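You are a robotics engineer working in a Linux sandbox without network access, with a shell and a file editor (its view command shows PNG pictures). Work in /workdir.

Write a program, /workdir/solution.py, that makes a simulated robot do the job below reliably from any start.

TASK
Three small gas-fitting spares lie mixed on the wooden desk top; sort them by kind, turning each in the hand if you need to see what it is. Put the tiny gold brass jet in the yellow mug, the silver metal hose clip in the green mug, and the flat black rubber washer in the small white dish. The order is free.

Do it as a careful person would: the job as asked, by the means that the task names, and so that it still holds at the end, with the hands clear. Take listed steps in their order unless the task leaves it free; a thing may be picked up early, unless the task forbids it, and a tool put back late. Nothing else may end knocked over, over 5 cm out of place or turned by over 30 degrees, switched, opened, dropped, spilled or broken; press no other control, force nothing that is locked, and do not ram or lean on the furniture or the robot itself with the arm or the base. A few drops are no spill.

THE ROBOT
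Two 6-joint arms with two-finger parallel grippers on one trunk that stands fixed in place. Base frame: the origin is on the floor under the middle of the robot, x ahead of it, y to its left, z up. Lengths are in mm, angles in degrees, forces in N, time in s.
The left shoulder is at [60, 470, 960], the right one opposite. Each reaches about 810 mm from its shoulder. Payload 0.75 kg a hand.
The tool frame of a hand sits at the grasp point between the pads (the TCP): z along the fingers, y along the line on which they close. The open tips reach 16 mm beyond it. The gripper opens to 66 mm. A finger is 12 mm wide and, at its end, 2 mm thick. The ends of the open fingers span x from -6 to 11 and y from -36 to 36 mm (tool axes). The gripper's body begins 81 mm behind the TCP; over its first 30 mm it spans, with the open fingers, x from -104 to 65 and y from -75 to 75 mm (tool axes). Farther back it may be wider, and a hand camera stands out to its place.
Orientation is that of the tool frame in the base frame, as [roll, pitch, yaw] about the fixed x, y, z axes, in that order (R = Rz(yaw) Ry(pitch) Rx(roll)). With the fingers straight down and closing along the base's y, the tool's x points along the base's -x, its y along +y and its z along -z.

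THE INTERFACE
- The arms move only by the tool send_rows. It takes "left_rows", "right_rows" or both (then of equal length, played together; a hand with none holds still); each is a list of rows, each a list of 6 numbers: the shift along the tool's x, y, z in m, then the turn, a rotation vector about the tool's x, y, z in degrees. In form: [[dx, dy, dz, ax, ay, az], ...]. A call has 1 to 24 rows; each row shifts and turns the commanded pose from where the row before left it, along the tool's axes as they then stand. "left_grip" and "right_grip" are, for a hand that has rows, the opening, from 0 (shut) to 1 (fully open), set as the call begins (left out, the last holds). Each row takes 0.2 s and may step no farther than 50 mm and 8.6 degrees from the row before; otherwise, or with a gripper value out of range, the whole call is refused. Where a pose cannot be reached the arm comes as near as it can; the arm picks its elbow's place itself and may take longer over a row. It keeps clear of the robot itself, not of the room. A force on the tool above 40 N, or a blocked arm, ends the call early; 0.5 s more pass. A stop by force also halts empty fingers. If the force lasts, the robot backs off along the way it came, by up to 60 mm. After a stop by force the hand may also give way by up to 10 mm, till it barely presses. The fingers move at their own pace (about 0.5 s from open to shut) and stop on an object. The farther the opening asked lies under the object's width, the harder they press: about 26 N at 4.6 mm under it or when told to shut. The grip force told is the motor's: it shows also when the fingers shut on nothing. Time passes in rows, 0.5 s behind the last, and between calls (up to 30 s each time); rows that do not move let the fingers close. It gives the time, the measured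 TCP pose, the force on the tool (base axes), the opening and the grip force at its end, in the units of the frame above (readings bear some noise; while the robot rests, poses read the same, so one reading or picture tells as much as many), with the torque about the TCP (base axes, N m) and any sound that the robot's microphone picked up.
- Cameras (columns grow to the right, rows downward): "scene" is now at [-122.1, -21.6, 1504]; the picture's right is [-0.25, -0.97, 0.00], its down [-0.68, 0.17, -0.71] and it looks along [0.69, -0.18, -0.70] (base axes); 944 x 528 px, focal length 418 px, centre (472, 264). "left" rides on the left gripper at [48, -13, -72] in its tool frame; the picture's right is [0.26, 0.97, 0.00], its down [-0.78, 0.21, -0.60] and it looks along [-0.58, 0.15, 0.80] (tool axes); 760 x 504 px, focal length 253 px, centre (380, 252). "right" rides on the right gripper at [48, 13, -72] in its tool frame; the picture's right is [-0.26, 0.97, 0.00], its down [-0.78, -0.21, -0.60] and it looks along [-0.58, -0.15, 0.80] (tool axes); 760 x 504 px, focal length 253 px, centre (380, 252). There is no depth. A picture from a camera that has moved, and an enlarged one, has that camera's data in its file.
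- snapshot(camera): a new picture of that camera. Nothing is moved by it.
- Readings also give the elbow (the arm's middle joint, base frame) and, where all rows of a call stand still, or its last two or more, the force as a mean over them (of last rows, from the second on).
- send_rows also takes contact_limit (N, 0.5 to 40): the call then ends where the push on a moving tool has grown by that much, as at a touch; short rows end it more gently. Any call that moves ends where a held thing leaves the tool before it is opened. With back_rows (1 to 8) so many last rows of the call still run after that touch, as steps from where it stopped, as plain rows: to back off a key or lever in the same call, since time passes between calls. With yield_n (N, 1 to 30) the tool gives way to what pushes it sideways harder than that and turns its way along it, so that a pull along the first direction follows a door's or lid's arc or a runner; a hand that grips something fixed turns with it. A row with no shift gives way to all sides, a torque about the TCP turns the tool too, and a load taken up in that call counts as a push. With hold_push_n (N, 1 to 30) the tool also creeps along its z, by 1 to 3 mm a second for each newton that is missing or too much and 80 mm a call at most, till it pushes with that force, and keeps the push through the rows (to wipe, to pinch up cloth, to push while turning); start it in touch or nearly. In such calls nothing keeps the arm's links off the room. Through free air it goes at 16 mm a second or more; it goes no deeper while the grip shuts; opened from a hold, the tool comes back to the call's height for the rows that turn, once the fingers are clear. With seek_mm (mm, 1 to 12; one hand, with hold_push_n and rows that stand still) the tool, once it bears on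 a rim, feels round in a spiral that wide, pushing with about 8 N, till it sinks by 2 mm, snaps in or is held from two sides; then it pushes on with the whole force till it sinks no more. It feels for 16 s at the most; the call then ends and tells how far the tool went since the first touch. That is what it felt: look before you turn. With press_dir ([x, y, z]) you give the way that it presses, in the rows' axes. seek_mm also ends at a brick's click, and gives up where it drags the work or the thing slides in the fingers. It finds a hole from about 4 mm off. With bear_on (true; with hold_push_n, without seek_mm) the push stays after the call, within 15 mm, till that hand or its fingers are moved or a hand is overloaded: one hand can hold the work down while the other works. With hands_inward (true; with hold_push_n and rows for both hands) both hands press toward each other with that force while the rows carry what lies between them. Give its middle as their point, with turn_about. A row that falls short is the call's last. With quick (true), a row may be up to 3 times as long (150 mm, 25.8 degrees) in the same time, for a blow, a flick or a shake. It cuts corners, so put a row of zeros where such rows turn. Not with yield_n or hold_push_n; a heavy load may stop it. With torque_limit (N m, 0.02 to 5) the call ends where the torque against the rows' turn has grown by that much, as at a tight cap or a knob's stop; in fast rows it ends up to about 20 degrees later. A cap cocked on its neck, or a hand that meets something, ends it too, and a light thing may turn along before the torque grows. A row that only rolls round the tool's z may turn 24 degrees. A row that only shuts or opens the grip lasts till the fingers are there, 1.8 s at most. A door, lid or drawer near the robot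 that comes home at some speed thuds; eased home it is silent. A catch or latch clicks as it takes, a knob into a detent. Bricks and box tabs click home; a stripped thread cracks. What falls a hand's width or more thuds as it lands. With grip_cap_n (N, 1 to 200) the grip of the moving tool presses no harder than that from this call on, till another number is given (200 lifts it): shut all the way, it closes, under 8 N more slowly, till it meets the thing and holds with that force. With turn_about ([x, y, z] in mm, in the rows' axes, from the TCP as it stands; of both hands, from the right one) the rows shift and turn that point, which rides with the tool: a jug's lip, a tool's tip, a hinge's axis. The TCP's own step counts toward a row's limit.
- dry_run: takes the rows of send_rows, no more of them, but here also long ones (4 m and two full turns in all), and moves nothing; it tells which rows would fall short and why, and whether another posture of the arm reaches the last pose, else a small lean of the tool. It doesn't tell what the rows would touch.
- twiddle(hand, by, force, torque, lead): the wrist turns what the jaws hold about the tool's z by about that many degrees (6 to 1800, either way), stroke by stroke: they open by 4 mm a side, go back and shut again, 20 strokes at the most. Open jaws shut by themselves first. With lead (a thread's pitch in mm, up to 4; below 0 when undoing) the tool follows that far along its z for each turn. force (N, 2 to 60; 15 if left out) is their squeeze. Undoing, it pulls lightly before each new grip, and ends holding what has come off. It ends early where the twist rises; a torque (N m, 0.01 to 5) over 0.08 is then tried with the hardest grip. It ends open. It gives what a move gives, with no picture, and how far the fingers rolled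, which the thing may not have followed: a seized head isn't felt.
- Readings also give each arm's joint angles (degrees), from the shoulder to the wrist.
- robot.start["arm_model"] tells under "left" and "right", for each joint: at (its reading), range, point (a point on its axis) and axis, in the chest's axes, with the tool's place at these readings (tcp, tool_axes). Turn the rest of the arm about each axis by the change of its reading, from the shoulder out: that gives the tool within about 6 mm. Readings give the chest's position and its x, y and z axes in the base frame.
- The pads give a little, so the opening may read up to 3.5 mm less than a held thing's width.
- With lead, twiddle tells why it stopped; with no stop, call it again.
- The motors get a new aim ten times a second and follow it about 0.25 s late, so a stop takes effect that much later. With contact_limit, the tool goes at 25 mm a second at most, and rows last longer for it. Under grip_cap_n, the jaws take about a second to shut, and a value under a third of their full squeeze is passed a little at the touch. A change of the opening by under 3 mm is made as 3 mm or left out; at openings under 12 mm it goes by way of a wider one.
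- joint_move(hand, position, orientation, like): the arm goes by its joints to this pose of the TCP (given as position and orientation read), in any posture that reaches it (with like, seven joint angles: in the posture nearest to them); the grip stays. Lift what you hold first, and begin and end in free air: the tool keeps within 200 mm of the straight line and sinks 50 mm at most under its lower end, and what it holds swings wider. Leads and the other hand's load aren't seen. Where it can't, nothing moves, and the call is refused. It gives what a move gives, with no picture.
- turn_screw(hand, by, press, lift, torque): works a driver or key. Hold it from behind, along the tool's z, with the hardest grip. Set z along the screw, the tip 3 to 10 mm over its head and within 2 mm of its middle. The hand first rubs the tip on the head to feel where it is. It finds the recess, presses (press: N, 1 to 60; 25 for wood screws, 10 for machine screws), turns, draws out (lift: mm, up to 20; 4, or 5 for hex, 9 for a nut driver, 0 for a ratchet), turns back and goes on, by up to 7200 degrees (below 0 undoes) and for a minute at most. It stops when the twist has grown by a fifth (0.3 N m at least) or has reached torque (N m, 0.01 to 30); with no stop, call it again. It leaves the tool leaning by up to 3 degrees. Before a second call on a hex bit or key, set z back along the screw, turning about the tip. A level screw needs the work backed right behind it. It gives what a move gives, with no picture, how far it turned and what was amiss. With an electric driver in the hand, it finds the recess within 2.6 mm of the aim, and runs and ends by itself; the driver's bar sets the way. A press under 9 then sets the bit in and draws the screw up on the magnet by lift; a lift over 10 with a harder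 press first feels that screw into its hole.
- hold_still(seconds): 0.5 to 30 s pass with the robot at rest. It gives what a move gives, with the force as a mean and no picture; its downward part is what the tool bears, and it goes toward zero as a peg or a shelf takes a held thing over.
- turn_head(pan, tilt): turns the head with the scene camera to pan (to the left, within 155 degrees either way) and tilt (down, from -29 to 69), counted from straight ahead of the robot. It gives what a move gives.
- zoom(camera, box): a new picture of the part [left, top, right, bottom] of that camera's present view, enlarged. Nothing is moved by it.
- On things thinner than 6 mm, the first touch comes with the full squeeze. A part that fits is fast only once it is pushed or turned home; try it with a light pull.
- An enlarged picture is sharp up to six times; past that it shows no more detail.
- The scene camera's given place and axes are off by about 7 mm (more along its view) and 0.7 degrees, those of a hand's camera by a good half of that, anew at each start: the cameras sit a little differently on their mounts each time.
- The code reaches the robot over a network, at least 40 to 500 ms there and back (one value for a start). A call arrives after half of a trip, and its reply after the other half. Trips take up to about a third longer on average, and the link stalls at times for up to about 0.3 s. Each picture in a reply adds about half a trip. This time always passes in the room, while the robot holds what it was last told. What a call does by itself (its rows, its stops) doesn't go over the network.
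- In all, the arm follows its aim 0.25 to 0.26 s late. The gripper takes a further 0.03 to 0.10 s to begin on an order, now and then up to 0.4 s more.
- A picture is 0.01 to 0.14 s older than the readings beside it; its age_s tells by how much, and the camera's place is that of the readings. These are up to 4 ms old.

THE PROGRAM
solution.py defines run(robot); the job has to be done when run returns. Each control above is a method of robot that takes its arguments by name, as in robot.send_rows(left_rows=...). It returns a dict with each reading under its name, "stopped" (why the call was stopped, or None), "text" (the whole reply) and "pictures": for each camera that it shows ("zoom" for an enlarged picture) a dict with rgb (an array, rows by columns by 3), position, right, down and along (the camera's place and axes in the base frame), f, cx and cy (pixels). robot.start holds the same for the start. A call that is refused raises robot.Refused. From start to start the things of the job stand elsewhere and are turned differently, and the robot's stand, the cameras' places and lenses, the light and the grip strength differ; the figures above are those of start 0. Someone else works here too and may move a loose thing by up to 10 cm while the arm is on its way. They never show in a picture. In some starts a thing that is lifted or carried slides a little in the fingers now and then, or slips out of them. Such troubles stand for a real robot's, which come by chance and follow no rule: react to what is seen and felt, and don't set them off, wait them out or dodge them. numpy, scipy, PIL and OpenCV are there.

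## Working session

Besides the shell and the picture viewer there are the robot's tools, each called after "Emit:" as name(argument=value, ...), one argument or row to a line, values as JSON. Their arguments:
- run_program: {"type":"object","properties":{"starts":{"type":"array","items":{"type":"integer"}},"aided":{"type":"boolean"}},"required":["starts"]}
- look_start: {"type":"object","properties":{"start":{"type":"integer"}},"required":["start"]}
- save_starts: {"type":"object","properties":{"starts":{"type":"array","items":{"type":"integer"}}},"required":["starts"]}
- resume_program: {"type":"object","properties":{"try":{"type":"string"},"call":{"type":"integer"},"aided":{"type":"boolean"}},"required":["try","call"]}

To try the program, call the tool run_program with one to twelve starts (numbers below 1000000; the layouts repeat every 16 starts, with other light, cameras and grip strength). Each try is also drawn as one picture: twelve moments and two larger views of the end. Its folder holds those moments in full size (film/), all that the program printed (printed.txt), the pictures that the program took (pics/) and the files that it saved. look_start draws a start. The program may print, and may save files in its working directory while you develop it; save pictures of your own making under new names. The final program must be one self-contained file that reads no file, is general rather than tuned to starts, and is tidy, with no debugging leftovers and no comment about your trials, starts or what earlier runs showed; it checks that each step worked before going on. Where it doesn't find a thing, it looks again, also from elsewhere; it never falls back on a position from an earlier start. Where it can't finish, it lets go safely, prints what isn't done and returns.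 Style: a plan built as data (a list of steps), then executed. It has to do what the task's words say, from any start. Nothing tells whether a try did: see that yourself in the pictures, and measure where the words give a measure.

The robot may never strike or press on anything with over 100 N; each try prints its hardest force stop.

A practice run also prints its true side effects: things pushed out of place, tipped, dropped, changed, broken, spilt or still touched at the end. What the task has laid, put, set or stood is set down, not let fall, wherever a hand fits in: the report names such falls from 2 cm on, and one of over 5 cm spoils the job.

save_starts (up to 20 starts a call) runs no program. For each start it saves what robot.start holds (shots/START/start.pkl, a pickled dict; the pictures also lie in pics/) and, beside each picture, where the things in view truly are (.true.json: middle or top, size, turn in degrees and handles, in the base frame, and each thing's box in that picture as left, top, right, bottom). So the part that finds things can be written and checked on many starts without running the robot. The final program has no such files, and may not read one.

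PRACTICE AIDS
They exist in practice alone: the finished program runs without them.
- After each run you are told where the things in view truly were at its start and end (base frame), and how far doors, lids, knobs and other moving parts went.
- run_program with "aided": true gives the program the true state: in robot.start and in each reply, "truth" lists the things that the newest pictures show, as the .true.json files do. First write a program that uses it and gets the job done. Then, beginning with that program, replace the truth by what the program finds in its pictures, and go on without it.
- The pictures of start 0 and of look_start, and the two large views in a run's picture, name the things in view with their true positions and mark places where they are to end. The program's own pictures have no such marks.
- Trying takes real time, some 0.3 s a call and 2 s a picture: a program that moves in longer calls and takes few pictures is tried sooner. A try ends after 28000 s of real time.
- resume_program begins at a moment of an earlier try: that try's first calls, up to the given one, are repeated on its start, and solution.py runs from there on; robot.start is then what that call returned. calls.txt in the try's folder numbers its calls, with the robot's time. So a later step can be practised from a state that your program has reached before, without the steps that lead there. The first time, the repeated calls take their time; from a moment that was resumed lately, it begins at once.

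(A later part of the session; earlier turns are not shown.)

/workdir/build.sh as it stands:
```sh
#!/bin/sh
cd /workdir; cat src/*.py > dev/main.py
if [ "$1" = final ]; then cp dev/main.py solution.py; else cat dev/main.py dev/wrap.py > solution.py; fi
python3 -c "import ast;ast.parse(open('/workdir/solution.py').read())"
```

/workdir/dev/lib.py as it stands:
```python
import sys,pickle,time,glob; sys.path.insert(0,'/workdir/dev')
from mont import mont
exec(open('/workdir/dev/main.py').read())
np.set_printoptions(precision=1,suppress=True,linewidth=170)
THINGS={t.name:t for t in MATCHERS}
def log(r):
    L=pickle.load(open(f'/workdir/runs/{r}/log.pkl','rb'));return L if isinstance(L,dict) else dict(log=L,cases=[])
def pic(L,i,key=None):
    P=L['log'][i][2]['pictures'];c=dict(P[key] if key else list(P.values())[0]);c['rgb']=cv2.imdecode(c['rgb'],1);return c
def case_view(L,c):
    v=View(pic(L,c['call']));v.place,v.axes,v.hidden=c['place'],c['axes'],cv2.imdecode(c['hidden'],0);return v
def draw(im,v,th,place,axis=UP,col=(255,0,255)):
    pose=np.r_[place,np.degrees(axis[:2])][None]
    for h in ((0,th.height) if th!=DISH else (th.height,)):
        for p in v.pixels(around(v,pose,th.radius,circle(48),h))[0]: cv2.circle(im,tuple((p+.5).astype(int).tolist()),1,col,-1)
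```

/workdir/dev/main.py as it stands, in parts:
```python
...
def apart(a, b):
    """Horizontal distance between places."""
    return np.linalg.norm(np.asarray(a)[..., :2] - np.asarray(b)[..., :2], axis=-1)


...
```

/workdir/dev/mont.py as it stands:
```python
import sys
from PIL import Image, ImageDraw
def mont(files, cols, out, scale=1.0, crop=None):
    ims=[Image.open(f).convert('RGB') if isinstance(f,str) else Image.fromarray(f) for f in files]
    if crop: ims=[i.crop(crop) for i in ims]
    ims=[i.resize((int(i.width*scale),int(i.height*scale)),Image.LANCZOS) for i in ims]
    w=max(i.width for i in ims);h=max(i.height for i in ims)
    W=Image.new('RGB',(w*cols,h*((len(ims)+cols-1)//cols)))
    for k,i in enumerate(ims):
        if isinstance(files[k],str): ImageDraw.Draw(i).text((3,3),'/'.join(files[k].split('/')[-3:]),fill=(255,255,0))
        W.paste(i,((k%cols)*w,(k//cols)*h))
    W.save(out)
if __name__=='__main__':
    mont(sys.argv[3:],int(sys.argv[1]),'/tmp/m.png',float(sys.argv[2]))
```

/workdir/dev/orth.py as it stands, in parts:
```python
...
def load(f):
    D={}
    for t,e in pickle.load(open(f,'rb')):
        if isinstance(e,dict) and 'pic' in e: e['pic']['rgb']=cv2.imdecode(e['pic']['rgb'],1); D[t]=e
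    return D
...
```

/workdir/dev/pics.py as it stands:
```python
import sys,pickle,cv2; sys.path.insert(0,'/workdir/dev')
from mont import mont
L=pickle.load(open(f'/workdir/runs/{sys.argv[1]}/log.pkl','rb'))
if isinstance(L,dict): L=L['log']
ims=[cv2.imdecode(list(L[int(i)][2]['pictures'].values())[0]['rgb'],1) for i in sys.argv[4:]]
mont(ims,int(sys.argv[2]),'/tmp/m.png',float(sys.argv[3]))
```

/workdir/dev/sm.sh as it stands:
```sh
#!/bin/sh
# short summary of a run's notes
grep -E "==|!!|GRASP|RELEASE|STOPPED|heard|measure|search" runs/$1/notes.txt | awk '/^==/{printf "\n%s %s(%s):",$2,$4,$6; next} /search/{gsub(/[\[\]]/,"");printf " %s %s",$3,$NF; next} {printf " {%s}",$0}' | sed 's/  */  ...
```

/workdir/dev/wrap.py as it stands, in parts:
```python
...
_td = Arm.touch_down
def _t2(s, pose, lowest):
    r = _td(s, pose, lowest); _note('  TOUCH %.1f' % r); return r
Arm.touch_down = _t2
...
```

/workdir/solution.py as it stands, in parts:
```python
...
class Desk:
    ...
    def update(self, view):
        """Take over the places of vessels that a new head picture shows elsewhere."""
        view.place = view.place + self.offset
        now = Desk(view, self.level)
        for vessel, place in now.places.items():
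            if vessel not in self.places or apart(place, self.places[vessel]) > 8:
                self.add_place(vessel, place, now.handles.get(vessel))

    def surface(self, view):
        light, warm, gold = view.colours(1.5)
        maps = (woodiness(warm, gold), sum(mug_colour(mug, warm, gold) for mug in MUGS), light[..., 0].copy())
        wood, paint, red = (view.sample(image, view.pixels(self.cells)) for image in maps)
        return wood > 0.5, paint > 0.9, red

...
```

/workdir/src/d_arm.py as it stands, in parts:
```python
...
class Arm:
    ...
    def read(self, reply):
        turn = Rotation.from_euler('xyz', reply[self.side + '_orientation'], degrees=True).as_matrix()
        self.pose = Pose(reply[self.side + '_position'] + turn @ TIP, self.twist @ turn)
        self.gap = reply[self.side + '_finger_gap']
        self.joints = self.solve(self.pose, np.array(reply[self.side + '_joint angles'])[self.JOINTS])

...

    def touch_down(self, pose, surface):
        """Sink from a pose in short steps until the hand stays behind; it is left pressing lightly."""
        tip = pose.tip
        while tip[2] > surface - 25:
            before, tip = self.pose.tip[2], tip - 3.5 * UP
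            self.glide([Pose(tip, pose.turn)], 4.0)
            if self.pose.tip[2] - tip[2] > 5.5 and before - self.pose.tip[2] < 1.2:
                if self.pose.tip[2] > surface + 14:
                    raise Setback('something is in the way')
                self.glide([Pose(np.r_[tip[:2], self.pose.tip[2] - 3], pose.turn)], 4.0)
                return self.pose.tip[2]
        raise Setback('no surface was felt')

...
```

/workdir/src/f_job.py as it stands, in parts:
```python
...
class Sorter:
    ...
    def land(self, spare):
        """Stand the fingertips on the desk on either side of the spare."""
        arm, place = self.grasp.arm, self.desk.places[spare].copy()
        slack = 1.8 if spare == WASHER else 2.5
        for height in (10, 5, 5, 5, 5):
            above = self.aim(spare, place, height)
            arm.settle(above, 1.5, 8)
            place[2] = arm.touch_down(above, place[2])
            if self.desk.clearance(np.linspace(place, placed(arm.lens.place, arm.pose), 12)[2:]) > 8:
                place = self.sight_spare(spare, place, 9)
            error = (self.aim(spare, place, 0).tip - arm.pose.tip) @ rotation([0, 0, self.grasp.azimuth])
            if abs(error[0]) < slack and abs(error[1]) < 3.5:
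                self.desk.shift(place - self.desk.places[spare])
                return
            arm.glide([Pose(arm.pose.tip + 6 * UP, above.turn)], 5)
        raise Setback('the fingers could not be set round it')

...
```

```bash
cd /workdir/dev && cat mv.py && python3 mv.py 015_start13 015_start4 015_start5 015_start7 015_start8 015_start10; cd ..; for s in 13 4 10; do echo "--- $s"; dev/sm.sh 015_start$s; done
```

```text
from lib import *
import re
for r in sys.argv[1:]:
    L=log(r)['log'];last={};steps=[(int(l.split('call')[1].split()[0]),' '.join(l.split()[1:4])) for l in open(f'/workdir/runs/{r}/notes.txt') if l.startswith('==')]
    st=lambda i:([s for c,s in steps if c<i] or ['-'])[-1]
    for i,(n,k,rep) in enumerate(L):
        for t in rep.get('truth',[]):
            nm=t['name'];c=np.array(t['centre'],float)
            if nm not in('mug','small dish','gas washer','brass jet','hose clip'):continue
            if nm=='mug': nm+=str(min((j for j in(0,1)),key=lambda j:apart(last['mug%d'%j][1],c) if 'mug%d'%j in last else 100+j))
            if nm in last and apart(last[nm][1],c)>(15 if nm[0] in 'ms' else 25) and abs(c[2]-last[nm][1][2])<1.5 and (nm[0] in 'ms' or c[2]<807) and i-last[nm][0]<9: print(r,nm,last[nm][1][:2],'->',c[:2],'calls',last[nm][0],i,st(last[nm][0]),'|',st(i))
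            last[nm]=(i,c)
015_start13 small dish [498.  70.] -> [494.  89.] calls 28 29 carry rubber washer | carry rubber washer
015_start5 hose clip [415. -95.] -> [465. -71.] calls 96 97 approach hose clip | approach hose clip
015_start8 small dish [560.  70.] -> [586.  55.] calls 12 13 approach rubber washer | approach rubber washer
--- 13

free_hands washer(0):
locate washer(4): dish 0.94 mug 0.83 mug 0.82 washer 0.95 jet 0.73 clip 0.81 washer 0.00 { GRASP right swivel -30 lean 24 knee 60 clear 16.7 handles [0, 0]}
approach washer(7): washer 0.95 washer 0.94 washer 0.95 washer 0.93 washer 0.95 washer 0.95
land washer(18): washer 0.95
grip washer(25):
carry washer(27): dish 0.80 mug 0.04 mug 0.01 { RELEASE lean 37 entry [ 0. 0. 43.5] deep [0. 0. 5.5]} dish 0.81 { measure white dish [494.8 86.9 798.8] [ 0.1 -1.1] 0.80}
put washer(30):
confirm washer(38): washer 0.96
free_hands jet(39):
locate jet(41): dish 0.94 mug 0.84 mug 0.81 washer 0.40 jet 0.73 clip 0.79 washer 0.00 { GRASP right swivel -45 lean 9 knee 60 clear 16.8 handles [0, 0]}
approach jet(42): jet 0.72 jet 0.68 jet 0.67 jet 0.70 jet 0.73 jet 0.75
land jet(55): jet 0.79
grip jet(66):
carry jet(67): dish 0.94 mug 0.72 mug 0.01 { RELEASE lean 38 entry [-13.2 -10.7 109. ] deep [ 5.1 4.1 79. ]} mug 0.75 { measure yellow mug [588.8 -38.4 798.5] [ 1.9 -1.2] 0.78}
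put jet(70):
confirm jet(75):
free_hands clip(76):
locate clip(78): dish 0.94 mug 0.84 mug 0.81 washer 0.40 jet 0.24 clip 0.79 washer 0.00 { GRASP right swivel 0 lean 9 knee 60 clear 55.3 handles [0, 0]}
approach clip(79): clip 0.81 washer 0.00 clip 0.78 washer 0.28 clip 0.77 washer 0.42 clip 0.76 washer 0.41 clip 0.80 washer 0.21 clip 0.87 washer 0.50
land clip(91): clip 0.87 washer 0.00
grip clip(99):
carry clip(100): dish 0.94 mug 0.06 mug 0.01 { RELEASE lean 20 entry [ -6.9 -4.2 109. ] deep [ 4.9 3. 71. ]} mug 0.73 { measure green mug [ 579.6 -150.1 803.8] [ 0.1 -0.5] 0.69}
put clip(103):
confirm clip(108):
inspect -(109): dish 0.94 mug 0.84 mug 0.81 washer 0.40 jet 0.24 clip 0.39--- 4

free_hands washer(0):
locate washer(4): dish 0.83 mug 0.66 mug 0.72 washer 0.96 jet 0.78 clip 0.76 washer 0.00 { GRASP left swivel 0 lean 9 knee 60 clear 22.3 handles [180, 0]}
approach washer(7): washer 0.96 washer 0.93 washer 0.93 washer 0.94 washer 0.94 washer 0.95
land washer(18): washer 0.94 washer 0.94
grip washer(34):
carry washer(36): dish 0.58 mug 0.65 mug 0.72 { RELEASE lean 26 entry [ 9.3 -7.6 43.5] deep [ 9.3 -7.6 5.5]} dish 0.73 { measure white dish [556.8 63.6 805. ] [2.1 0.2] 0.80}
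put washer(39):
confirm washer(49): washer 0.90
free_hands jet(50):
locate jet(52): dish 0.83 mug 0.66 mug 0.73 washer 0.34 jet 0.77 clip 0.76 washer 0.00 { GRASP right swivel -15 lean 21 knee 60 clear 18.5 handles [180, 0]}
approach jet(53): jet 0.77 jet 0.76 jet 0.74 jet 0.00 {!! SETBACK the hand camera does not show it}
free_hands clip(60):
locate clip(62): dish 0.83 mug 0.65 mug 0.72 washer 0.34 jet 0.73 clip 0.77 washer 0.00 { GRASP right swivel 0 lean 9 knee 60 clear 29.7 handles [180, 0]}
approach clip(63): clip 0.77 washer 0.00 clip 0.77 washer 0.53 clip 0.81 washer 0.48 clip 0.83 washer 0.38 clip 0.79 washer 0.34 clip 0.86 washer 0.56
land clip(74): clip 0.88 washer 0.12
grip clip(81):
carry clip(82): dish 0.83 mug 0.66 mug 0.73 { RELEASE lean 20 entry [ -6.9 -4.3 109. ] deep [ 3.6 2.3 75. ]} mug 0.64 { measure green mug [ 581.2 -141.3 803.7] [-0.7 -1. ] 0.66}
put clip(85):
confirm clip(89):
inspect -(90): dish 0.83 mug 0.65 mug 0.72 washer 0.34 jet 0.72 clip 0.34
free_hands jet(93):
locate jet(93): dish 0.83 mug 0.66 mug 0.72 washer 0.34 jet 0.73 clip 0.34 { GRASP right swivel -30 lean 24 knee 60 clear 19.4 handles [180, 0]}
approach jet(94): jet 0.72 jet 0.76 jet 0.76 jet 0.76 jet 0.81 jet 0.84
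land jet(105): jet 0.82 jet 0.82
grip jet(120):
carry jet(121): dish 0.73 mug 0.04 mug 0.20 { RELEASE lean 38 entry [-13. -10.8 109. ] deep [ 5. 4.1 79. ]} mug 0.75 { measure yellow mug [587.1 -30. 804.4] [ 0.5 -0.2] 0.69}
put jet(124):
confirm jet(128):
inspect -(129): dish 0.82 mug 0.66 mug 0.72 washer 0.34 jet 0.42 clip 0.31--- 10

free_hands washer(0):
locate washer(4): dish 0.96 mug 0.88 mug 0.87 washer 0.97 jet 0.74 clip 0.70 washer 0.00 { GRASP left swivel 0 lean 12 knee 60 clear 16.9 handles [0, -5]}
approach washer(7): washer 0.97 washer 0.94 washer 0.94 washer 0.95 washer 0.95 washer 0.94
land washer(18): washer 0.92 washer 0.92
grip washer(37):
carry washer(39): dish 0.37 mug 0.83 mug 0.87 { RELEASE lean 29 entry [ 9.4 -7.4 43.5] deep [ 9.4 -7.4 5.5]} dish 0.97 { measure white dish [561.9 76.3 796.3] [-0.5 -0.3] 0.97}
put washer(42):
confirm washer(51): washer 0.94
free_hands jet(52):
locate jet(54): dish 0.96 mug 0.88 mug 0.88 washer 0.45 jet 0.74 clip 0.72 washer 0.00 { GRASP right swivel -15 lean 9 knee 60 clear 23.9 handles [0, -5]}
approach jet(55): jet 0.74 jet 0.71 jet 0.84 jet 0.71 jet 0.75 jet 0.78
land jet(66): jet 0.80
grip jet(74):
carry jet(75): dish 0.96 mug 0.71 mug 0.00 { RELEASE lean 39 entry [-15.8 -12.8 109. ] deep [ 0.6 0.5 83. ]} mug 0.72 { measure yellow mug [589.6 -31. 802.3] [-0.4 -0.9] 0.75}
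put jet(78):
confirm jet(82):
free_hands clip(83):
locate clip(85): dish 0.96 mug 0.88 mug 0.88 washer 0.45 jet 0.29 clip 0.71 washer 0.00 { GRASP right swivel -15 lean 9 knee 60 clear 15.0 handles [0, -5]}
approach clip(86): clip 0.70 washer 0.00 clip 0.84 washer 0.33 clip 0.81 washer 0.36 clip 0.79 washer 0.33 clip 0.77 washer 0.12 clip 0.82 washer 0.05
land clip(97): clip 0.82 washer 0.00
grip clip(105):
carry clip(106): dish 0.96 mug 0.87 mug 0.25 { RELEASE lean 20 entry [ -6.7 -4.6 109. ] deep [ 3.5 2.4 75. ]} mug 0.81 { measure green mug [ 549.6 -131.1 801.6] [-0. -0.3] 0.81}
put clip(109):
confirm clip(113):
inspect -(114): dish 0.96 mug 0.88 mug 0.88 washer 0.46 jet 0.29 clip 0.27
```

```bash
cd /workdir && awk '/== approach brass jet call 53/,/== locate hose/' runs/015_start4/notes.txt | cut -c1-200; cd dev; python3 - <<'E'
from lib import *
L=log('015_start4')['log']
for i in range(50,64):
    for t in L[i][2].get('truth',[]):
        if t['name']=='brass jet': print(i,L[i][0],t['centre'])
E
python3 pics.py 015_start4 2 0.7 7 56 58 60
```

```text
== approach brass jet call 53 t 83.5
  move#54 r to [470.1 -61.4 927. ] d [ 210.8  277.7 -149.3] off [1.7 1.6 0.1] rot [ 0.3 -0.2  0.2] gap 30.0 F [-14.  -15.6  -2.6] lag [ 0.24 -0.45 -0.44 -0.39 -0.24  0.52]
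  [pic call 55 zoom]
  search brass jet [495.5 -47.2 800. ] 0.77
  [pic call 56 zoom]
  lens [-4.7 -4.1  1.8] 0.67
  search brass jet [501.6 -45.2 800. ] 0.76
  move#57 r to [481.9 -56.2 910. ] d [ 10.    3.6 -17.1] off [ 2.2 -0.6 -1.2] rot [-0.2 -0.2  0.2] gap 30.0 F [-13.8 -13.6  -0.7] lag [-0.02 -0.47 -0.58 -0.18 -0.39  0.15]
  [pic call 58 zoom]
  lens [-4.6 -4.1  1.4] 0.72
  search brass jet [499.2 -45.8 800. ] 0.74
  twist [0. 0. 0.] point [499.2 -45.8 806.5]
  move#59 r to [495.6 -47.8 862. ] d [ 11.5   9.  -46.8] off [-0.1 -0.  -0.9] rot [-0.2 -0.4 -0. ] gap 30.0 F [-14.4 -13.3   0.8] lag [-0.21 -0.4  -0.89  0.37 -0.12 -0.17]
  [pic call 60 zoom]
  lens [-4.6 -4.1  1.3] 0.70
  search brass jet [484.8 -60.3 800. ] 0.00
!! SETBACK the hand camera does not show it
== free_hands hose clip call 60 t 96.8
  move#61 r to [495.5 -47.9 937. ] d [ 0.   0.  75.9] off [ 0.5 -2.2 -3.6] rot [-0.5  0.4 -0.6] gap 30.0 F [-0.5  0.6 -7.2] lag [-0.05 -2.88 -0.7   0.37 -0.14 -0.41]
  move#62 r to [ 260.1 -338.4 1075.1] d [-235.9 -288.3  141.7] off [-2.8 -0.2  5.8] rot [ 1.  -1.2  0.1] gap 30.0 F [9.9 7.8 5.1] lag [-0.23 -1.35  0.26  0.13  0.14 -0.43]
== locate hose clip call 62 t 104.0
50 zoom [494.0, -52.0, 806.0]
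51 send_rows [494.0, -52.0, 806.0]
52 send_rows [494.0, -52.0, 806.0]
53 zoom [494.0, -52.0, 806.0]
54 send_rows [494.0, -52.0, 806.0]
55 zoom [494.0, -52.0, 806.0]
56 zoom [494.0, -52.0, 806.0]
57 send_rows [494.0, -52.0, 806.0]
58 zoom [494.0, -52.0, 806.0]
59 send_rows [481.0, -3.0, 807.0]
60 zoom [481.0, -3.0, 807.0]
61 send_rows [481.0, -3.0, 807.0]
62 send_rows [481.0, -3.0, 807.0]
63 zoom [481.0, -3.0, 807.0]
```

View /tmp/m.png

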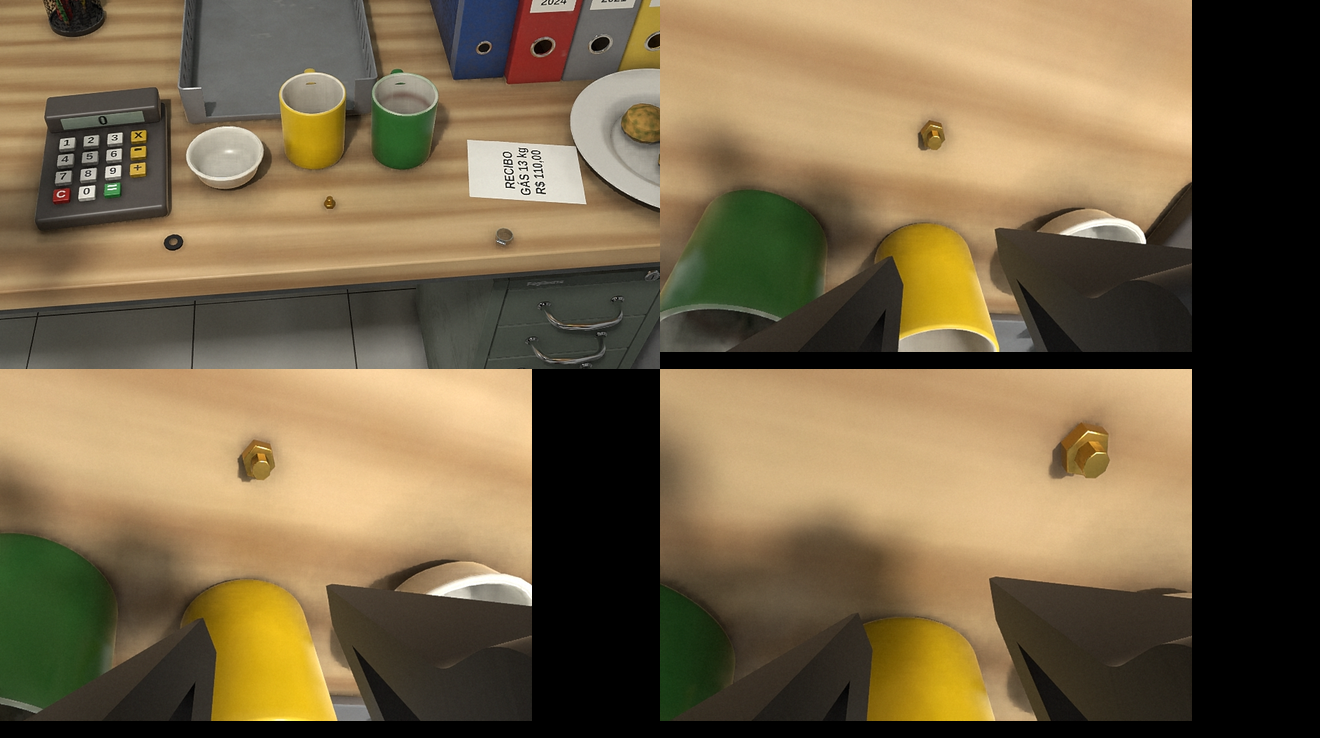

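```bash
cd /workdir/dev && cat h3.py; cat lib.py; ls ../runs | tr '\n' ' '; ls ../shots | tr '\n' ' '
```

```text
# harness: handle directions
from lib import *
import warnings;warnings.simplefilter('ignore')
import inspect
src=open('/workdir/dev/main.py').read();i=src.index('def handle_direction');j=src.index('\n\n\n',i)
exec(src[i:j].replace('return ways[np.argmax(np.nansum(beside + facing[:, None] * sum(flanks) / 2, 1))]','return np.nansum(beside,1), facing*np.nansum(sum(flanks)/2,1)').replace('handle_direction','hd'))
for r in sys.argv[1:]:
    L=log(r);seen={}
    for c in L['cases']:
        n,k,rep=L['log'][c['call']]
        if k['camera']!='scene' or 'mug' not in c['thing'] or c['match']<0.35: continue
        T=[t for t in rep.get('truth',[]) if t['name']=='mug']
        if not T: continue
        t=min(T,key=lambda t:apart(t['centre'],c['found']));yaw=t.get('yaw',t.get('turn'))
        key=(c['thing'],round(c['match'],1))
        if key in seen: continue
        seen[key]=1
        v=case_view(L,c);a,b=hd(v,THINGS[c['thing']],c['found']);s=a+b;best=np.argmax(s)*6;A=np.arange(0,360,6)
        far=np.abs((A-yaw+180)%360-180)>30
        print(r,c['call'],c['thing'][:5],'m %.2f'%c['match'],'true %d got %d'%(yaw,(best+180)%360-180),'best %.1f+%.1f'%(a[best//6],b[best//6]),'other %.1f'%s[far].max(),'at',A[far][np.argmax(s[far])],'<<<' if far[best//6] else '')
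import sys,pickle,time,glob; sys.path.insert(0,'/workdir/dev')
from mont import mont
exec(open('/workdir/dev/main.py').read())
np.set_printoptions(precision=1,suppress=True,linewidth=170)
THINGS={t.name:t for t in MATCHERS}
def log(r):
    L=pickle.load(open(f'/workdir/runs/{r}/log.pkl','rb'));return L if isinstance(L,dict) else dict(log=L,cases=[])
def pic(L,i,key=None):
    P=L['log'][i][2]['pictures'];c=dict(P[key] if key else list(P.values())[0]);c['rgb']=cv2.imdecode(c['rgb'],1);return c
def case_view(L,c):
    v=View(pic(L,c['call']));v.place,v.axes,v.hidden=c['place'],c['axes'],cv2.imdecode(c['hidden'],0);return v
def draw(im,v,th,place,axis=UP,col=(255,0,255)):
    pose=np.r_[place,np.degrees(axis[:2])][None]
    for h in ((0,th.height) if th!=DISH else (th.height,)):
        for p in v.pixels(around(v,pose,th.radius,circle(48),h))[0]: cv2.circle(im,tuple((p+.5).astype(int).tolist()),1,col,-1)
002_start0 003_start0 004_start0 005_start0 006_start1 006_start11 007_start2 008_start2 008_start9 009_start2 009_start9 010_start0 010_start1 010_start2 010_start9 011_start0 011_start2 012_start1 012_start2 012_start6 012_start9 013_start11 013_start12 013_start13 013_start15 013_start3 014_start0 014_start9 015_start10 015_start13 015_start4 015_start5 015_start7 015_start8 0 1 10 11 12 13 14 15 2 3 4 5 6 7 8 9 
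```

```bash
cd /workdir/dev && python3 h3.py 012_start1 012_start2 012_start6 012_start9 013_start11 013_start12 013_start13 013_start15 013_start3 015_start10 015_start13 015_start4 015_start5 015_start7 015_start8 | cut -c1-110
```

```text
012_start1 7 yello m 0.89 true 0 got 0 best 1.1+0.0 other -0.8 at 198 
012_start1 7 green m 0.83 true 172 got 174 best -0.8+3.9 other -0.8 at 348 
012_start1 66 yello m 0.47 true 0 got 0 best 0.9+0.0 other 0.0 at 198 
012_start2 7 yello m 0.90 true 0 got 0 best 1.5+0.0 other -0.7 at 198 
012_start2 7 green m 0.89 true 0 got -6 best 1.3+0.0 other -0.9 at 150 
012_start2 66 yello m 0.58 true 0 got -168 best -0.9+2.2 other 1.3 at 192 <<<
012_start2 101 green m 0.77 true 0 got 0 best 1.2+0.0 other 0.0 at 192 
012_start6 7 yello m 0.85 true 179 got -180 best -0.6+4.5 other -0.5 at 354 
012_start6 7 green m 0.86 true 180 got -180 best -0.6+5.6 other -0.2 at 348 
012_start6 35 yello m 0.85 true 179 got -180 best -0.6+4.7 other -0.5 at 354 
012_start6 87 yello m 0.46 true 179 got -180 best -0.9+3.5 other -0.5 at 6 
012_start9 7 yello m 0.86 true 0 got 0 best 0.5+0.0 other -0.6 at 180 
012_start9 7 green m 0.86 true 0 got 0 best 1.0+0.0 other -0.6 at 192 
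012_start9 39 yello m 0.55 true 0 got 0 best 0.5+0.0 other 0.0 at 156 
012_start9 76 yello m 0.85 true 0 got 0 best 0.5+0.0 other -0.6 at 174 
013_start11 7 yello m 0.87 true 0 got 0 best 0.4+0.0 other -0.4 at 186 
013_start11 7 green m 0.85 true 0 got 0 best 0.2+0.0 other -0.4 at 174 
013_start11 88 yello m 0.73 true 0 got -180 best -0.7+1.5 other 0.8 at 180 <<<
013_start12 7 yello m 0.87 true 0 got 0 best 1.1+0.0 other -0.8 at 174 
013_start12 7 green m 0.84 true -86 got -84 best 6.3+0.0 other 0.4 at 204 
013_start12 34 yello m 0.79 true 0 got 0 best 1.0+0.0 other -0.6 at 156 
013_start13 7 yello m 0.83 true 0 got 0 best 1.3+0.0 other -0.5 at 198 
013_start13 7 green m 0.81 true 0 got 0 best 1.5+0.0 other -0.7 at 192 
013_start13 60 yello m 0.72 true 0 got 0 best 1.2+0.0 other 0.3 at 186 
013_start15 7 yello m 0.56 true -4 got -180 best 1.1+0.0 other 1.1 at 180 <<<
013_start15 7 green m 0.68 true 0 got 6 best 0.4+0.0 other -0.0 at 156 
013_start15 13 yello m 0.54 true -4 got 168 best 1.2+0.0 other 1.2 at 168 <<<
013_start15 39 green m 0.58 true 1 got 6 best 1.3+0.0 other 0.7 at 174 
013_start3 7 yello m 0.75 true 94 got 90 best 6.3+0.0 other -0.5 at 198 
013_start3 7 green m 0.85 true 0 got 0 best 1.7+0.0 other -0.7 at 168 
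015_start10 7 yello m 0.88 true 0 got 0 best 1.7+0.0 other -0.5 at 198 
015_start10 7 green m 0.87 true -5 got -6 best 1.9+0.0 other -0.8 at 186 
015_start10 40 yello m 0.83 true 0 got 0 best 1.7+0.0 other 0.4 at 156 
015_start10 76 yello m 0.71 true 0 got 0 best 1.0+0.0 other -0.4 at 198 
015_start13 7 yello m 0.83 true 0 got 0 best 0.9+0.0 other -0.3 at 198 
015_start13 7 green m 0.82 true 0 got 0 best 1.4+0.0 other -0.7 at 168 
015_start13 68 yello m 0.72 true 0 got 0 best 0.9+0.0 other 0.2 at 186 
015_start4 7 yello m 0.66 true 0 got -180 best 1.2+0.0 other 1.2 at 180 <<<
015_start4 7 green m 0.72 true 0 got 0 best 0.9+0.0 other -0.1 at 174 
015_start5 7 yello m 0.88 true 0 got 0 best 0.6+0.0 other -0.7 at 192 
015_start5 7 green m 0.85 true 0 got -6 best 1.1+0.0 other -0.7 at 156 
015_start5 32 yello m 0.83 true 0 got 0 best 0.9+0.0 other -0.1 at 156 
015_start5 32 green m 0.85 true 0 got -6 best 1.1+0.0 other -0.8 at 168 
015_start7 7 yello m 0.88 true 0 got 0 best 1.2+0.0 other -0.7 at 180 
015_start7 7 green m 0.86 true 0 got 0 best 1.3+0.0 other -0.9 at 174 
015_start8 7 yello m 0.77 true 0 got 0 best 0.5+0.0 other -0.2 at 174 
015_start8 7 green m 0.81 true 0 got 0 best 1.5+0.0 other -0.4 at 168 
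015_start8 45 yello m 0.74 true 0 got 0 best 0.4+0.0 other 0.3 at 150 
```

```bash
cd /workdir && sed -i 's|return ways\[np.argmax(np.nansum(beside + facing\[:, None\] \* sum(flanks) / 2, 1))\]|return ways[np.argmax(np.nansum(beside + facing[:, None] * (sum(flanks) / 2 - 0.15), 1))]|' src/b_vision.py && tail -3 src/b_vision.py && cat > dev/dm.py <<'E'
# when do vessels move by small amounts
from lib import *
for r in sys.argv[1:]:
    L=log(r)['log'];last={};steps=[(int(l.split('call')[1].split()[0]),' '.join(l.split()[1:4])) for l in open(f'/workdir/runs/{r}/notes.txt') if l.startswith('==')]
    st=lambda i:([s for c,s in steps if c<i] or ['-'])[-1]
    for i,(n,k,rep) in enumerate(L):
        for t in rep.get('truth',[]):
            nm=t['name'];c=np.array(t['centre'],float)
            if nm not in('mug','small dish'):continue
            if nm=='mug': nm+=str(min((j for j in(0,1)),key=lambda j:apart(last['mug%d'%j][1],c) if 'mug%d'%j in last else 100+j))
            if nm in last and np.linalg.norm(last[nm][1]-c)>0.5: print(r,nm,last[nm][1],'->',c,'calls',last[nm][0],i,st(i))
            last[nm]=(i,c)
E
cd dev; python3 dm.py 015_start10 015_start13 015_start4 015_start5 015_start7 015_start8; awk '/== put rubber/,/== confirm rubber/' ../runs/015_start10/notes.txt | cut -c1-200;  awk '/== put rubber/,/== confirm rubber/' ../runs/015_start13/notes.txt | cut -c1-200
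```

```text
    return ways[np.argmax(np.nansum(beside + facing[:, None] * (sum(flanks) / 2 - 0.15), 1))]


015_start10 small dish [560.  70. 818.] -> [560.  69. 818.] calls 46 47 put rubber washer
015_start10 small dish [560.  69. 818.] -> [561.  69. 818.] calls 47 48 put rubber washer
015_start10 small dish [561.  69. 818.] -> [562.  73. 818.] calls 49 50 put rubber washer
015_start10 small dish [562.  73. 818.] -> [562.  74. 818.] calls 50 51 put rubber washer
015_start13 small dish [498.  70. 818.] -> [494.  89. 818.] calls 28 29 carry rubber washer
015_start13 small dish [494.  89. 818.] -> [493.  89. 819.] calls 32 33 put rubber washer
015_start13 small dish [493.  89. 819.] -> [492.  88. 819.] calls 33 34 put rubber washer
015_start13 small dish [492.  88. 819.] -> [492.  87. 820.] calls 35 36 put rubber washer
015_start13 small dish [492.  87. 820.] -> [491.  87. 821.] calls 36 37 put rubber washer
015_start13 small dish [491.  87. 821.] -> [490.  86. 818.] calls 37 38 put rubber washer
015_start4 small dish [560.  70. 818.] -> [558.  71. 818.] calls 46 47 put rubber washer
015_start4 small dish [558.  71. 818.] -> [558.  72. 818.] calls 47 48 put rubber washer
015_start5 small dish [560.  70. 818.] -> [561.  69. 818.] calls 38 39 put rubber washer
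015_start5 small dish [561.  69. 818.] -> [562.  68. 818.] calls 39 40 put rubber washer
015_start5 small dish [562.  68. 818.] -> [561.  69. 818.] calls 40 41 put rubber washer
015_start5 small dish [561.  69. 818.] -> [560.  70. 818.] calls 41 42 put rubber washer
015_start5 small dish [560.  70. 818.] -> [560.  69. 818.] calls 42 43 put rubber washer
015_start7 small dish [560.  70. 818.] -> [561.  70. 818.] calls 51 52 put rubber washer
015_start8 small dish [560.  70. 818.] -> [586.  55. 818.] calls 12 13 approach rubber washer
015_start8 small dish [586.  55. 818.] -> [587.  55. 818.] calls 56 57 put rubber washer
015_start8 small dish [587.  55. 818.] -> [586.  55. 818.] calls 57 58 put rubber washer
015_start8 small dish [586.  55. 818.] -> [585.  57. 820.] calls 58 59 put rubber washer
015_start8 small dish [585.  57. 820.] -> [584.  58. 818.] calls 59 60 put rubber washer
== put rubber washer call 42 t 54.4
  move#43 l to [571.   68.7 839.8] d [ 2.1 -4.4 -3.6] off [-0.6  0.8 -1.4] rot [0.3 0.3 0.1] gap 19.8 F [-21.8  16.8   1. ] lag [ 0.13 -0.55 -0.47  0.24 -0.76 -0.11]
  move#44 l to [571.   68.7 807.8] d [  0.6  -0.8 -30.6] off [ 0.1 -1.3  1. ] rot [-0.3 -0.1 -0.1] gap 19.8 F [ 5.2 -4.5  5.6] lag [ 0.1  -0.45  0.16  0.08 -0.45 -0.07]
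  move#45 l to [571.   68.7 804.3] d [-0.1  1.3 -4.5] off [-0.  -0.3 -0.8] rot [-0.1 -0.2 -0.1] gap 19.8 F [-2.4  2.1  3.9] lag [ 0.11 -0.44 -0.08 -0.03 -0.1   0.18]
  move#46 l to [571.   68.7 800.8] d [ 0.   0.3 -2.7] off [ 0.1 -0.8  1. ] rot [ 0.1 -0.  -0.1] gap 19.8 F [-21.6  18.5   2.7] lag [ 0.08 -0.55 -0.13  0.27 -0.41  0.16]
  move#47 l to [571.   68.7 797.3] d [-0.1  0.8 -4.5] off [ 1.3 -1.8  3.1] rot [-0.6 -0.3  0.2] gap 19.8 F [ 2.  -3.1  6.6] lag [-0.25 -0.32  0.34  0.01 -0.25 -0.07]
  move#48 l to [571.   68.7 793.8] d [-1.3  1.8 -6.6] off [ 2.8 -2.2  6. ] rot [-0.8 -0.8  0. ] gap 19.8 F [-5.7  3.7  6.6] lag [-0.21  0.03  0.05 -0.23  0.3  -0.23]
  move#49 l to [571.   68.7 796.9] d [-2.8  2.2 -3. ] off [ 2.5 -1.8  3. ] rot [-0.6 -0.8 -0.3] gap 19.8 F [-7.7  4.8  4. ] lag [-0.21 -0.26 -0.63 -0.19  1.09  0.12]
  TOUCH 799.9
  move#51 l to [571.   68.7 839.8] d [-1.9  1.3 39.4] off [-1.8  1.9 -6.7] rot [0.1 0.9 0.4] gap 28.5 F [-2.3  0.3 -9.5] lag [-0.12 -3.14 -0.94 -0.16  0.25 -0.09]
== confirm rubber washer call 51 t 69.0
== put rubber washer call 30 t 44.7
  move#31 r to [494.9  86.3 842.3] d [ -4.4  17.8 -10.3] off [ 0.9 -2.2  0.5] rot [-0.4  0.  -0.3] gap 19.6 F [-18.  -24.9   0.4] lag [ 0.17 -0.57 -0.61  0.06 -0.12  0.16]
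  move#32 r to [494.9  86.3 810.3] d [ -0.9   2.2 -32.5] off [-1.  -0.8 -1.2] rot [-0.   0.1 -0. ] gap 19.6 F [-1.7 -2.   4.8] lag [ 0.15 -0.37 -0.15 -0.06 -0.31  0.04]
  move#33 r to [494.9  86.3 806.8] d [ 1.   0.8 -2.3] off [0.9 0.3 0.4] rot [-0.1 -0.3 -0.1] gap 19.6 F [-18.7 -27.    3.7] lag [ 0.11 -0.6  -0.2   0.46 -0.52 -0.36]
  move#34 r to [494.9  86.3 803.3] d [-0.9 -0.3 -3.9] off [1.7 1.5 2.8] rot [ 0.7 -0.5 -0.1] gap 19.4 F [12.8 17.7  7.2] lag [-0.13 -0.26 -0.13  0.03  0.39 -0.11]
  move#35 r to [494.9  86.3 799.8] d [-1.7 -1.5 -6.3] off [1.5 1.2 6.2] rot [ 0.5 -0.3  0. ] gap 19.6 F [-7.4 -8.5  7.5] lag [-0.1   0.02  0.   -0.14  0.05  0.13]
  move#36 r to [494.9  86.3 802.9] d [-1.5 -1.2 -3. ] off [1.  0.3 2.6] rot [ 0.2 -0.1 -0.1] gap 19.4 F [-15.  -21.2   6.1] lag [ 0.21 -0.31  0.18 -0.08 -0.14  0.21]
  TOUCH 805.5
  move#38 r to [494.9  86.3 842.3] d [-1.3 -0.5 36.1] off [ 0.5  1.9 -5.7] rot [ 0.  -0.  -0.2] gap 28.4 F [20.4 27.1 -5. ] lag [ 0.04 -3.54  0.35  0.2   0.05 -0.36]
== confirm rubber washer call 38 t 59.3
```

```bash
cd /workdir && dev/sm.sh 013_start13 | head -24 | cut -c1-260; echo; sed -n 28,40p runs/013_start13/calls.txt | cut -c1-150; cat dev/exp2.py
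```

```text
free_hands washer(0):
locate washer(4): dish 0.94 mug 0.83 mug 0.81 washer 0.95 jet 0.75 clip 0.78 washer 0.00 { GRASP right swivel -30 lean 24 clear 16.7 handles [0, 0]}
approach washer(7): washer 0.95 washer 0.94 washer 0.94 washer 0.93 washer 0.95 washer 0.95
land washer(18): washer 0.95
grip washer(28):
carry washer(29): dish 0.80 mug 0.04 mug 0.00 { RELEASE lean 37 entry [ 0. 0. 43.5] deep [0. 0. 5.5]} { STOPPED stopped in row 8 (right hand): the held thing left the tool; the comma} {!! SETBACK it slipped out of the fingers}
free_hands jet(32):
locate jet(35): dish 0.94 mug 0.83 mug 0.81 washer 0.95 jet 0.74 clip 0.79 washer 0.00 { GRASP right swivel -45 lean 9 clear 17.4 handles [0, 0]}
approach jet(36): jet 0.75 jet 0.68 jet 0.68 jet 0.70 jet 0.72 jet 0.74
land jet(49): jet 0.79
grip jet(58):
carry jet(59): dish 0.94 mug 0.72 mug 0.00 { RELEASE lean 37 entry [-15.2 -12.3 109. ] deep [ 0. 0. 83.]} mug 0.79 { measure yellow mug [588.7 -38.9 798.7] [ 1.8 -1.1] 0.79}
put jet(63):
confirm jet(67):
free_hands clip(68):
locate clip(70): dish 0.94 mug 0.83 mug 0.81 washer 0.95 jet 0.27 clip 0.79 washer 0.00 { GRASP right swivel 0 lean 9 clear 55.4 handles [0, 0]}
approach clip(71): clip 0.81 washer 0.00 clip 0.77 washer 0.20 clip 0.77 washer 0.19 clip 0.78 washer 0.07 clip 0.81 washer 0.10 clip 0.87 washer 0.02
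land clip(82): clip 0.86 washer 0.00
grip clip(90):
carry clip(91): dish 0.94 mug 0.04 mug 0.00 { RELEASE lean 20 entry [ -6.9 -4.2 109. ] deep [ 4.9 3. 71. ]} mug 0.74 { measure green mug [ 578.7 -150.2 798.5] [ 1. -0.1] 0.75}
put clip(95):
confirm clip(100):
inspect -(101): dish 0.94 mug 0.82 mug 0.81 washer 0.95 jet 0.28 clip 0.39

28 40.3 s zoom
29 41.8 s send_rows
30 42.1 s zoom
31 44.5 s send_rows
32 46.9 s send_rows
33 49.2 s send_rows
34 54.2 s send_rows
35 55.2 s joint_move
36 55.4 s zoom
37 61.6 s send_rows
38 61.9 s zoom
39 62.3 s zoom
40 64.2 s send_rows

def _run(robot):
    s = Sorter(robot)
    for trial in range(12):
        cap = (6, 200, 6)[trial % 3]
        try:
            s.free_hands(None); s.locate(WASHER)
            s.approach(WASHER); s.land(WASHER)
            arm = s.grasp.arm
            s.grip(WASHER)
            arm.read(robot.send_rows(**{arm.side + '_rows': [[0.0] * 6] * 3}, grip_cap_n=cap))
            held = arm.gap, _LOG[-1][2][arm.side + '_grasp_force']
            spot = s.desk.free_spot([arm], np.array([470, -20, 800.0]), s.desk.room(WASHER))
            try:
                s.travel(WASHER, arm.pose_at(spot + 48 * UP, s.grasp.lean)); base = arm.pose
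                for k in range(6):
                    arm.move(Pose(base.tip + [0, 20 * (k % 2 - 0.5), 0], base.turn), 3)
                print(trial, cap, held, 'kept', arm.gap)
                s.set_down(WASHER, [arm])
            except Setback as e:
                tip, az, lean = arm.pose.tip, azimuth_of(arm.pose), lean_of(arm.pose)
                s.withdraw(); s.head_view()
                t = [t['centre'] for t in _LOG[-1][2]['truth'] if t['name'] == 'gas washer']
                print(trial, cap, held, str(e)[:9], 'h %.0f lean %.0f' % (tip[2] - 800, lean), 'fwd/left', ((t[0] - tip) @ rotation([0, 0, az]))[:2] if t else None)
            arm.read(robot.send_rows(**{arm.side + '_rows': [[0.0] * 6]}, grip_cap_n=200))
        except Setback as e:
            print(trial, e)
            if 'seen' in str(e): break
```

```bash
cd /workdir && python3 - <<'E'
import re
p='src/d_arm.py';s=open(p).read()
s=s.replace('''    def touch_down(self, pose, surface):
        """Sink from a pose in short steps until the hand stays behind; it is left pressing lightly."""''','''    def touch_down(self, pose, surface, press=0.0):
        """Sink from a pose in short steps until the hand stays behind; then aim only press under the surface."""''')
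s=s.replace("self.pose.tip[2] - 3], pose.turn)], 4.0)","self.pose.tip[2] - press], pose.turn)], 4.0)")
open(p,'w').write(s)
p='src/f_job.py';s=open(p).read()
s=s.replace("place[2] = arm.touch_down(above, place[2])","place[2] = arm.touch_down(above, place[2], press=3)")
open(p,'w').write(s)
E
cat > dev/mkresume.py <<'E'
# append a shim so that solution.py can start from a resumed moment
import sys,pickle
L=pickle.load(open(f'/workdir/runs/{sys.argv[1]}/log.pkl','rb'))['log'][0][2]
open('/workdir/solution.py','a').write('''
_run0 = _run
def _run(robot):
    start = dict(robot.start, arm_model=%r, pictures={})
    for cam in ('scene', 'left', 'right'):
        r = robot.snapshot(camera=cam); start['pictures'].update(r['pictures']); start.update({k: v for k, v in r.items() if k != 'pictures'})
    robot.start = start
    _run0(robot)
''' % (L['arm_model'],))
E
./build.sh && python3 dev/mkresume.py 013_start13 && tail -9 solution.py | cut -c1-200
```

```text
    _pk.dump(dict(log=_LOG, cases=_CASES), open('log.pkl', 'wb')); open('notes.txt', 'w').write('\n'.join(_NOTES) + '\n')

_run0 = _run
def _run(robot):
    start = dict(robot.start, arm_model={'left': {'at': [60.36, 17.72, 0.0, 57.92, 0.01, 105.01, 60.28], 'range': [[-175.0, 175.0], [-104.0, 70.0], [0.0, 0.0], [2.0, 178.0], [-175.0, 175.0], [-105.0, 
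    for cam in ('scene', 'left', 'right'):
        r = robot.snapshot(camera=cam); start['pictures'].update(r['pictures']); start.update({k: v for k, v in r.items() if k != 'pictures'})
    robot.start = start
    _run0(robot)
```

Emit:
resume_program(
  try="013_start13",
  call=35,
  aided=true,
)

```text
start 13: the program ran to its end; ended at 83 s after 23 calls; force stops 0; side effects: none; picture: runs/016_start13/film.png
truly, at the start (base frame, mm): brass jet middle [501.0, -128.0, 806.0], turned -25.0 degrees; mug middle [608.0, -40.0, 847.0], turned 0.0 degrees; hose clip middle [430.0, -64.0, 804.0], turned 113.0 degrees; mug middle [598.0, -150.0, 847.0], turned 0.0 degrees; gas washer middle [519.0, -27.0, 801.0], turned 92.0 degrees; small dish middle [498.0, 70.0, 818.0], turned -168.0 degrees; gas receipt middle [530.0, -300.0, 800.0], its own corners [[469.0, -360.0, 800.0], [567.0, -378.0, 800.0], [591.0, -240.0, 800.0], [493.0, -222.0, 800.0]], 100% lying open; calculator equals key middle [518.0, 201.0, 825.0], slid to -0.0 (shut 0.0, open 3.0); calculator zero key middle [516.0, 230.0, 825.0], slid to -0.0 (shut 0.0, open 3.0); calculator plus key middle [549.0, 175.0, 825.0], slid to -0.0 (shut 0.0, open 3.0); calculator clear key middle [514.0, 259.0, 825.0], slid to -0.0 (shut 0.0, open 3.0); calculator nine key middle [547.0, 204.0, 825.0], slid to -0.0 (shut 0.0, open 3.0); calculator eight key middle [545.0, 232.0, 825.0], slid to -0.0 (shut 0.0, open 3.0); calculator minus key middle [578.0, 177.0, 825.0], slid to -0.0 (shut 0.0, open 3.0); calculator seven key middle [543.0, 261.0, 825.0], slid to -0.0 (shut 0.0, open 3.0); calculator six key middle [576.0, 206.0, 825.0], slid to -0.0 (shut 0.0, open 3.0)
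truly, at the end (base frame, mm): mug middle [609.0, -43.0, 847.0], turned 4.0 degrees; hose clip middle [430.0, -64.0, 804.0], turned 113.0 degrees; mug middle [598.0, -150.0, 847.0], turned 0.0 degrees; gas washer middle [576.0, 7.0, 801.0], turned 1.0 degrees; small dish middle [498.0, 70.0, 818.0], turned -168.0 degrees; calculator plus key middle [549.0, 175.0, 825.0], slid to -0.0 (shut 0.0, open 3.0); calculator minus key middle [578.0, 177.0, 825.0], slid to -0.0 (shut 0.0, open 3.0); calculator times key middle [606.0, 179.0, 825.0], slid to -0.0 (shut 0.0, open 3.0); calculator nine key middle [547.0, 204.0, 825.0], slid to -0.0 (shut 0.0, open 3.0); calculator six key middle [576.0, 206.0, 825.0], slid to -0.0 (shut 0.0, open 3.0); calculator equals key middle [518.0, 201.0, 825.0], slid to -0.0 (shut 0.0, open 3.0); calculator three key middle [604.0, 208.0, 825.0], slid to -0.0 (shut 0.0, open 3.0); desk calculator middle [580.0, 220.0, 825.0], turned -86.0 degrees; calculator eight key middle [545.0, 232.0, 825.0], slid to -0.0 (shut 0.0, open 3.0); calculator five key middle [574.0, 234.0, 825.0], slid to -0.0 (shut 0.0, open 3.0); calculator zero key middle [516.0, 230.0, 825.0], slid to -0.0 (shut 0.0, open 3.0)
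truly, parts that move: calculator equals key slides from 0 (shut) to 3 (open) mm: -0 at the start, -0 to -0 on the way, -0 at the end; calculator zero key slides from 0 (shut) to 3 (open) mm: -0 at the start, -0 to -0 on the way, -0 at the end; calculator plus key slides from 0 (shut) to 3 (open) mm: -0 at the start, -0 to -0 on the way, -0 at the end; calculator clear key slides from 0 (shut) to 3 (open) mm: -0 at the start, -0 to -0 on the way, -0 at the end; calculator nine key slides from 0 (shut) to 3 (open) mm: -0 at the start, -0 to -0 on the way, -0 at the end; calculator eight key slides from 0 (shut) to 3 (open) mm: -0 at the start, -0 to -0 on the way, -0 at the end; calculator minus key slides from 0 (shut) to 3 (open) mm: -0 at the start, -0 to -0 on the way, -0 at the end; calculator seven key slides from 0 (shut) to 3 (open) mm: -0 at the start, -0 to -0 on the way, -0 at the end
Traceback (most recent call last):
  File "solution.py", line 1253, in run
    try: _run(rec)
         ~~~~^^^^^
  File "solution.py", line 1264, in _run
    _run0(robot)
    ~~~~~^^^^^^^
  File "solution.py", line 1185, in run
    if execute(sorter, PLAN):
       ~~~~~~~^^^^^^^^^^^^^^
  File "solution.py", line 1175, in execute
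    action(sorter, spare)
    ~~~~~~^^^^^^^^^^^^^^^
  File "solution.py", line 1246, in g
    try: return f(sorter, spare)
                ~^^^^^^^^^^^^^^^
  File "solution.py", line 1049, in land
    place[2] = arm.touch_down(above, place[2], press=3)
               ~~~~~~~~~~~~~~^^^^^^^^^^^^^^^^^^^^^^^^^^
TypeError: _t2() got an unexpected keyword argument 'press'

calls 23 pics 11 cpu 4
```

```bash
cd /workdir && sed -i 's/def _t2(s, pose, lowest):/def _t2(s, pose, lowest, press=0.0):/; s/r = _td(s, pose, lowest);/r = _td(s, pose, lowest, press);/' dev/wrap.py && cut -c1-180 runs/016_start13/notes.txt; cd dev; python3 dm.py 016_start13;  python3 pics.py 016_start13 3 0.58 10 13 15 17 19 21
```

```text
  [pic call 1 snapshot]
  [pic call 2 snapshot]
  [pic call 3 snapshot]
== free_hands rubber washer call 3 t 0
== locate rubber washer call 5 t 58.1
  [pic call 7 snapshot]
  [pic call 8 zoom]
  search white dish [493.8  63.  800. ] 0.94
  search yellow mug [587.7 -47.2 800. ] 0.82
  search green mug [ 579.1 -158.1  800. ] 0.81
  search rubber washer [573.7  -0.7 800. ] 0.95
  search brass jet [ 499.7 -137.   800. ] 0.73
  search hose clip [427.6 -72.  800. ] 0.78
  search rubber washer [418.6 -81.  800. ] 0.00
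  GRASP left swivel 0 lean 39 knee 60 clear -11.1 handles [0, 0]
== approach rubber washer call 8 t 59.3
  move#9 l to [533.6  36.  927. ] d [ 274.1 -303.  -145.8] off [ 1.1 -1.3 -2.4] rot [-0.   0.  -0.1] gap 37.1 F [-15.1  14.6   0.8] lag [ 0.15 -0.68 -0.43  0.1  -0.39 -0.04]
  [pic call 10 zoom]
  search rubber washer [573.8  -0.7 800. ] 0.94
  [pic call 11 zoom]
  lens [-1.1 -2.6 -1.9] 0.79
  search rubber washer [578.8   4.8 800. ] 0.88
  move#12 l to [548.9  32.2 910. ] d [ 14.2  -2.6 -14.6] off [-0.5 -1.2 -1.2] rot [-0.1  0.1 -0.1] gap 37.1 F [-15.5  11.8   1.1] lag [-0.2  -0.37 -0.74 -0.08 -0.4  -0.02]
  [pic call 13 zoom]
  lens [-0.9 -2.9 -2.3] 0.86
  search rubber washer [578.    4.9 800. ] 0.89
  twist [0. 0. 0.] point [578.    4.9 801.5]
  move#14 l to [576.7   6.  862. ] d [ 28.4 -25.  -46.8] off [ 0.3  1.6 -1. ] rot [0.5 0.3 0.3] gap 36.9 F [-22.6  22.1   0.5] lag [ 0.17 -0.52 -0.36  0.32 -0.4  -0.35]
  [pic call 15 zoom]
  lens [-1.1 -2.8 -2.1] 0.78
  search rubber washer [576.8   6.1 800. ] 0.91
  twist [0.8 0.8 0.1] point [575.9   6.9 801.5]
  move#16 l to [575.9   7.  838. ] d [ -1.2  -0.6 -23. ] off [-2.   0.7 -1.4] rot [ 0.2  0.3 -0.1] gap 37.1 F [0.6 0.  5.3] lag [ 0.14 -0.3  -0.17 -0.03 -0.49 -0.06]
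  [pic call 17 zoom]
  lens [-1.7 -2.4 -0.4] 0.54
  search rubber washer [575.7   5.6 800. ] 0.93
  twist [-0.5  1.7  1.5] point [574.4   5.5 802.4]
  move#18 l to [574.3   5.6 818.9] d [  0.5  -2.1 -17.8] off [ 0.3 -0.9 -1.8] rot [-0.  -0.1  0.1] gap 37.1 F [-2.9  3.4  5. ] lag [ 0.07 -0.65 -0.23  0.58 -0.26 -0.51]
  [pic call 19 zoom]
  lens [-2.4 -1.4  1.8] 0.53
  search rubber washer [575.2   4.3 800.9] 0.70
  twist [-1.   2.1  2.1] point [572.9   5.7 803.9]
== land rubber washer call 19 t 77.5
  move#20 l to [572.8   5.8 812.4] d [-1.8  1.1 -4.6] off [-0.7 -0.6 -1.3] rot [-0.1  0.2 -0.1] gap 37.1 F [ 6.7 -6.8  2.9] lag [ 0.02 -0.75 -0.07  0.12 -0.21 -0.02]
  move#21 l to [572.8   5.8 812.4] d [0.7 0.6 1.3] off [-2.1 -1.  -2.1] rot [-0.3  0.6 -0.4] gap 37.1 F [-6.6  4.7 -5.3] lag [ 0.06 -2.61 -0.15 -0.9  -0.33  0.92]
  move#22 l to [572.8   5.8 812.4] d [2.1 1.  2.1] off [ 0.6  1.7 -0.8] rot [0.4 0.1 0.2] gap 37.1 F [ 13.9 -11.9  -4.2] lag [ 0.05 -2.64 -0.2   0.08 -0.56  0.09]
  move#23 l to [572.8   5.8 812.4] d [-0.6 -1.7  0.8] off [-0.1  0.  -0.6] rot [ 0.1 -0.1 -0.3] gap 37.1 F [10.4 -7.6 -5. ] lag [ 0.05 -2.67 -0.11 -0.27 -0.43  0.42]
016_start13 mug0 [608. -40. 847.] -> [608. -43. 847.] calls 13 14 approach rubber washer
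016_start13 mug0 [608. -43. 847.] -> [609. -43. 847.] calls 15 16 approach rubber washerTraceback (most recent call last):
  File "/workdir/dev/pics.py", line 5, in <module>
    ims=[cv2.imdecode(list(L[int(i)][2]['pictures'].values())[0]['rgb'],1) for i in sys.argv[4:]]
                      ~~~~~~~~~~~~~~~~~~~~~~~~~~~~~~~~~~~~~~~^^^
IndexError: list index out of range
```

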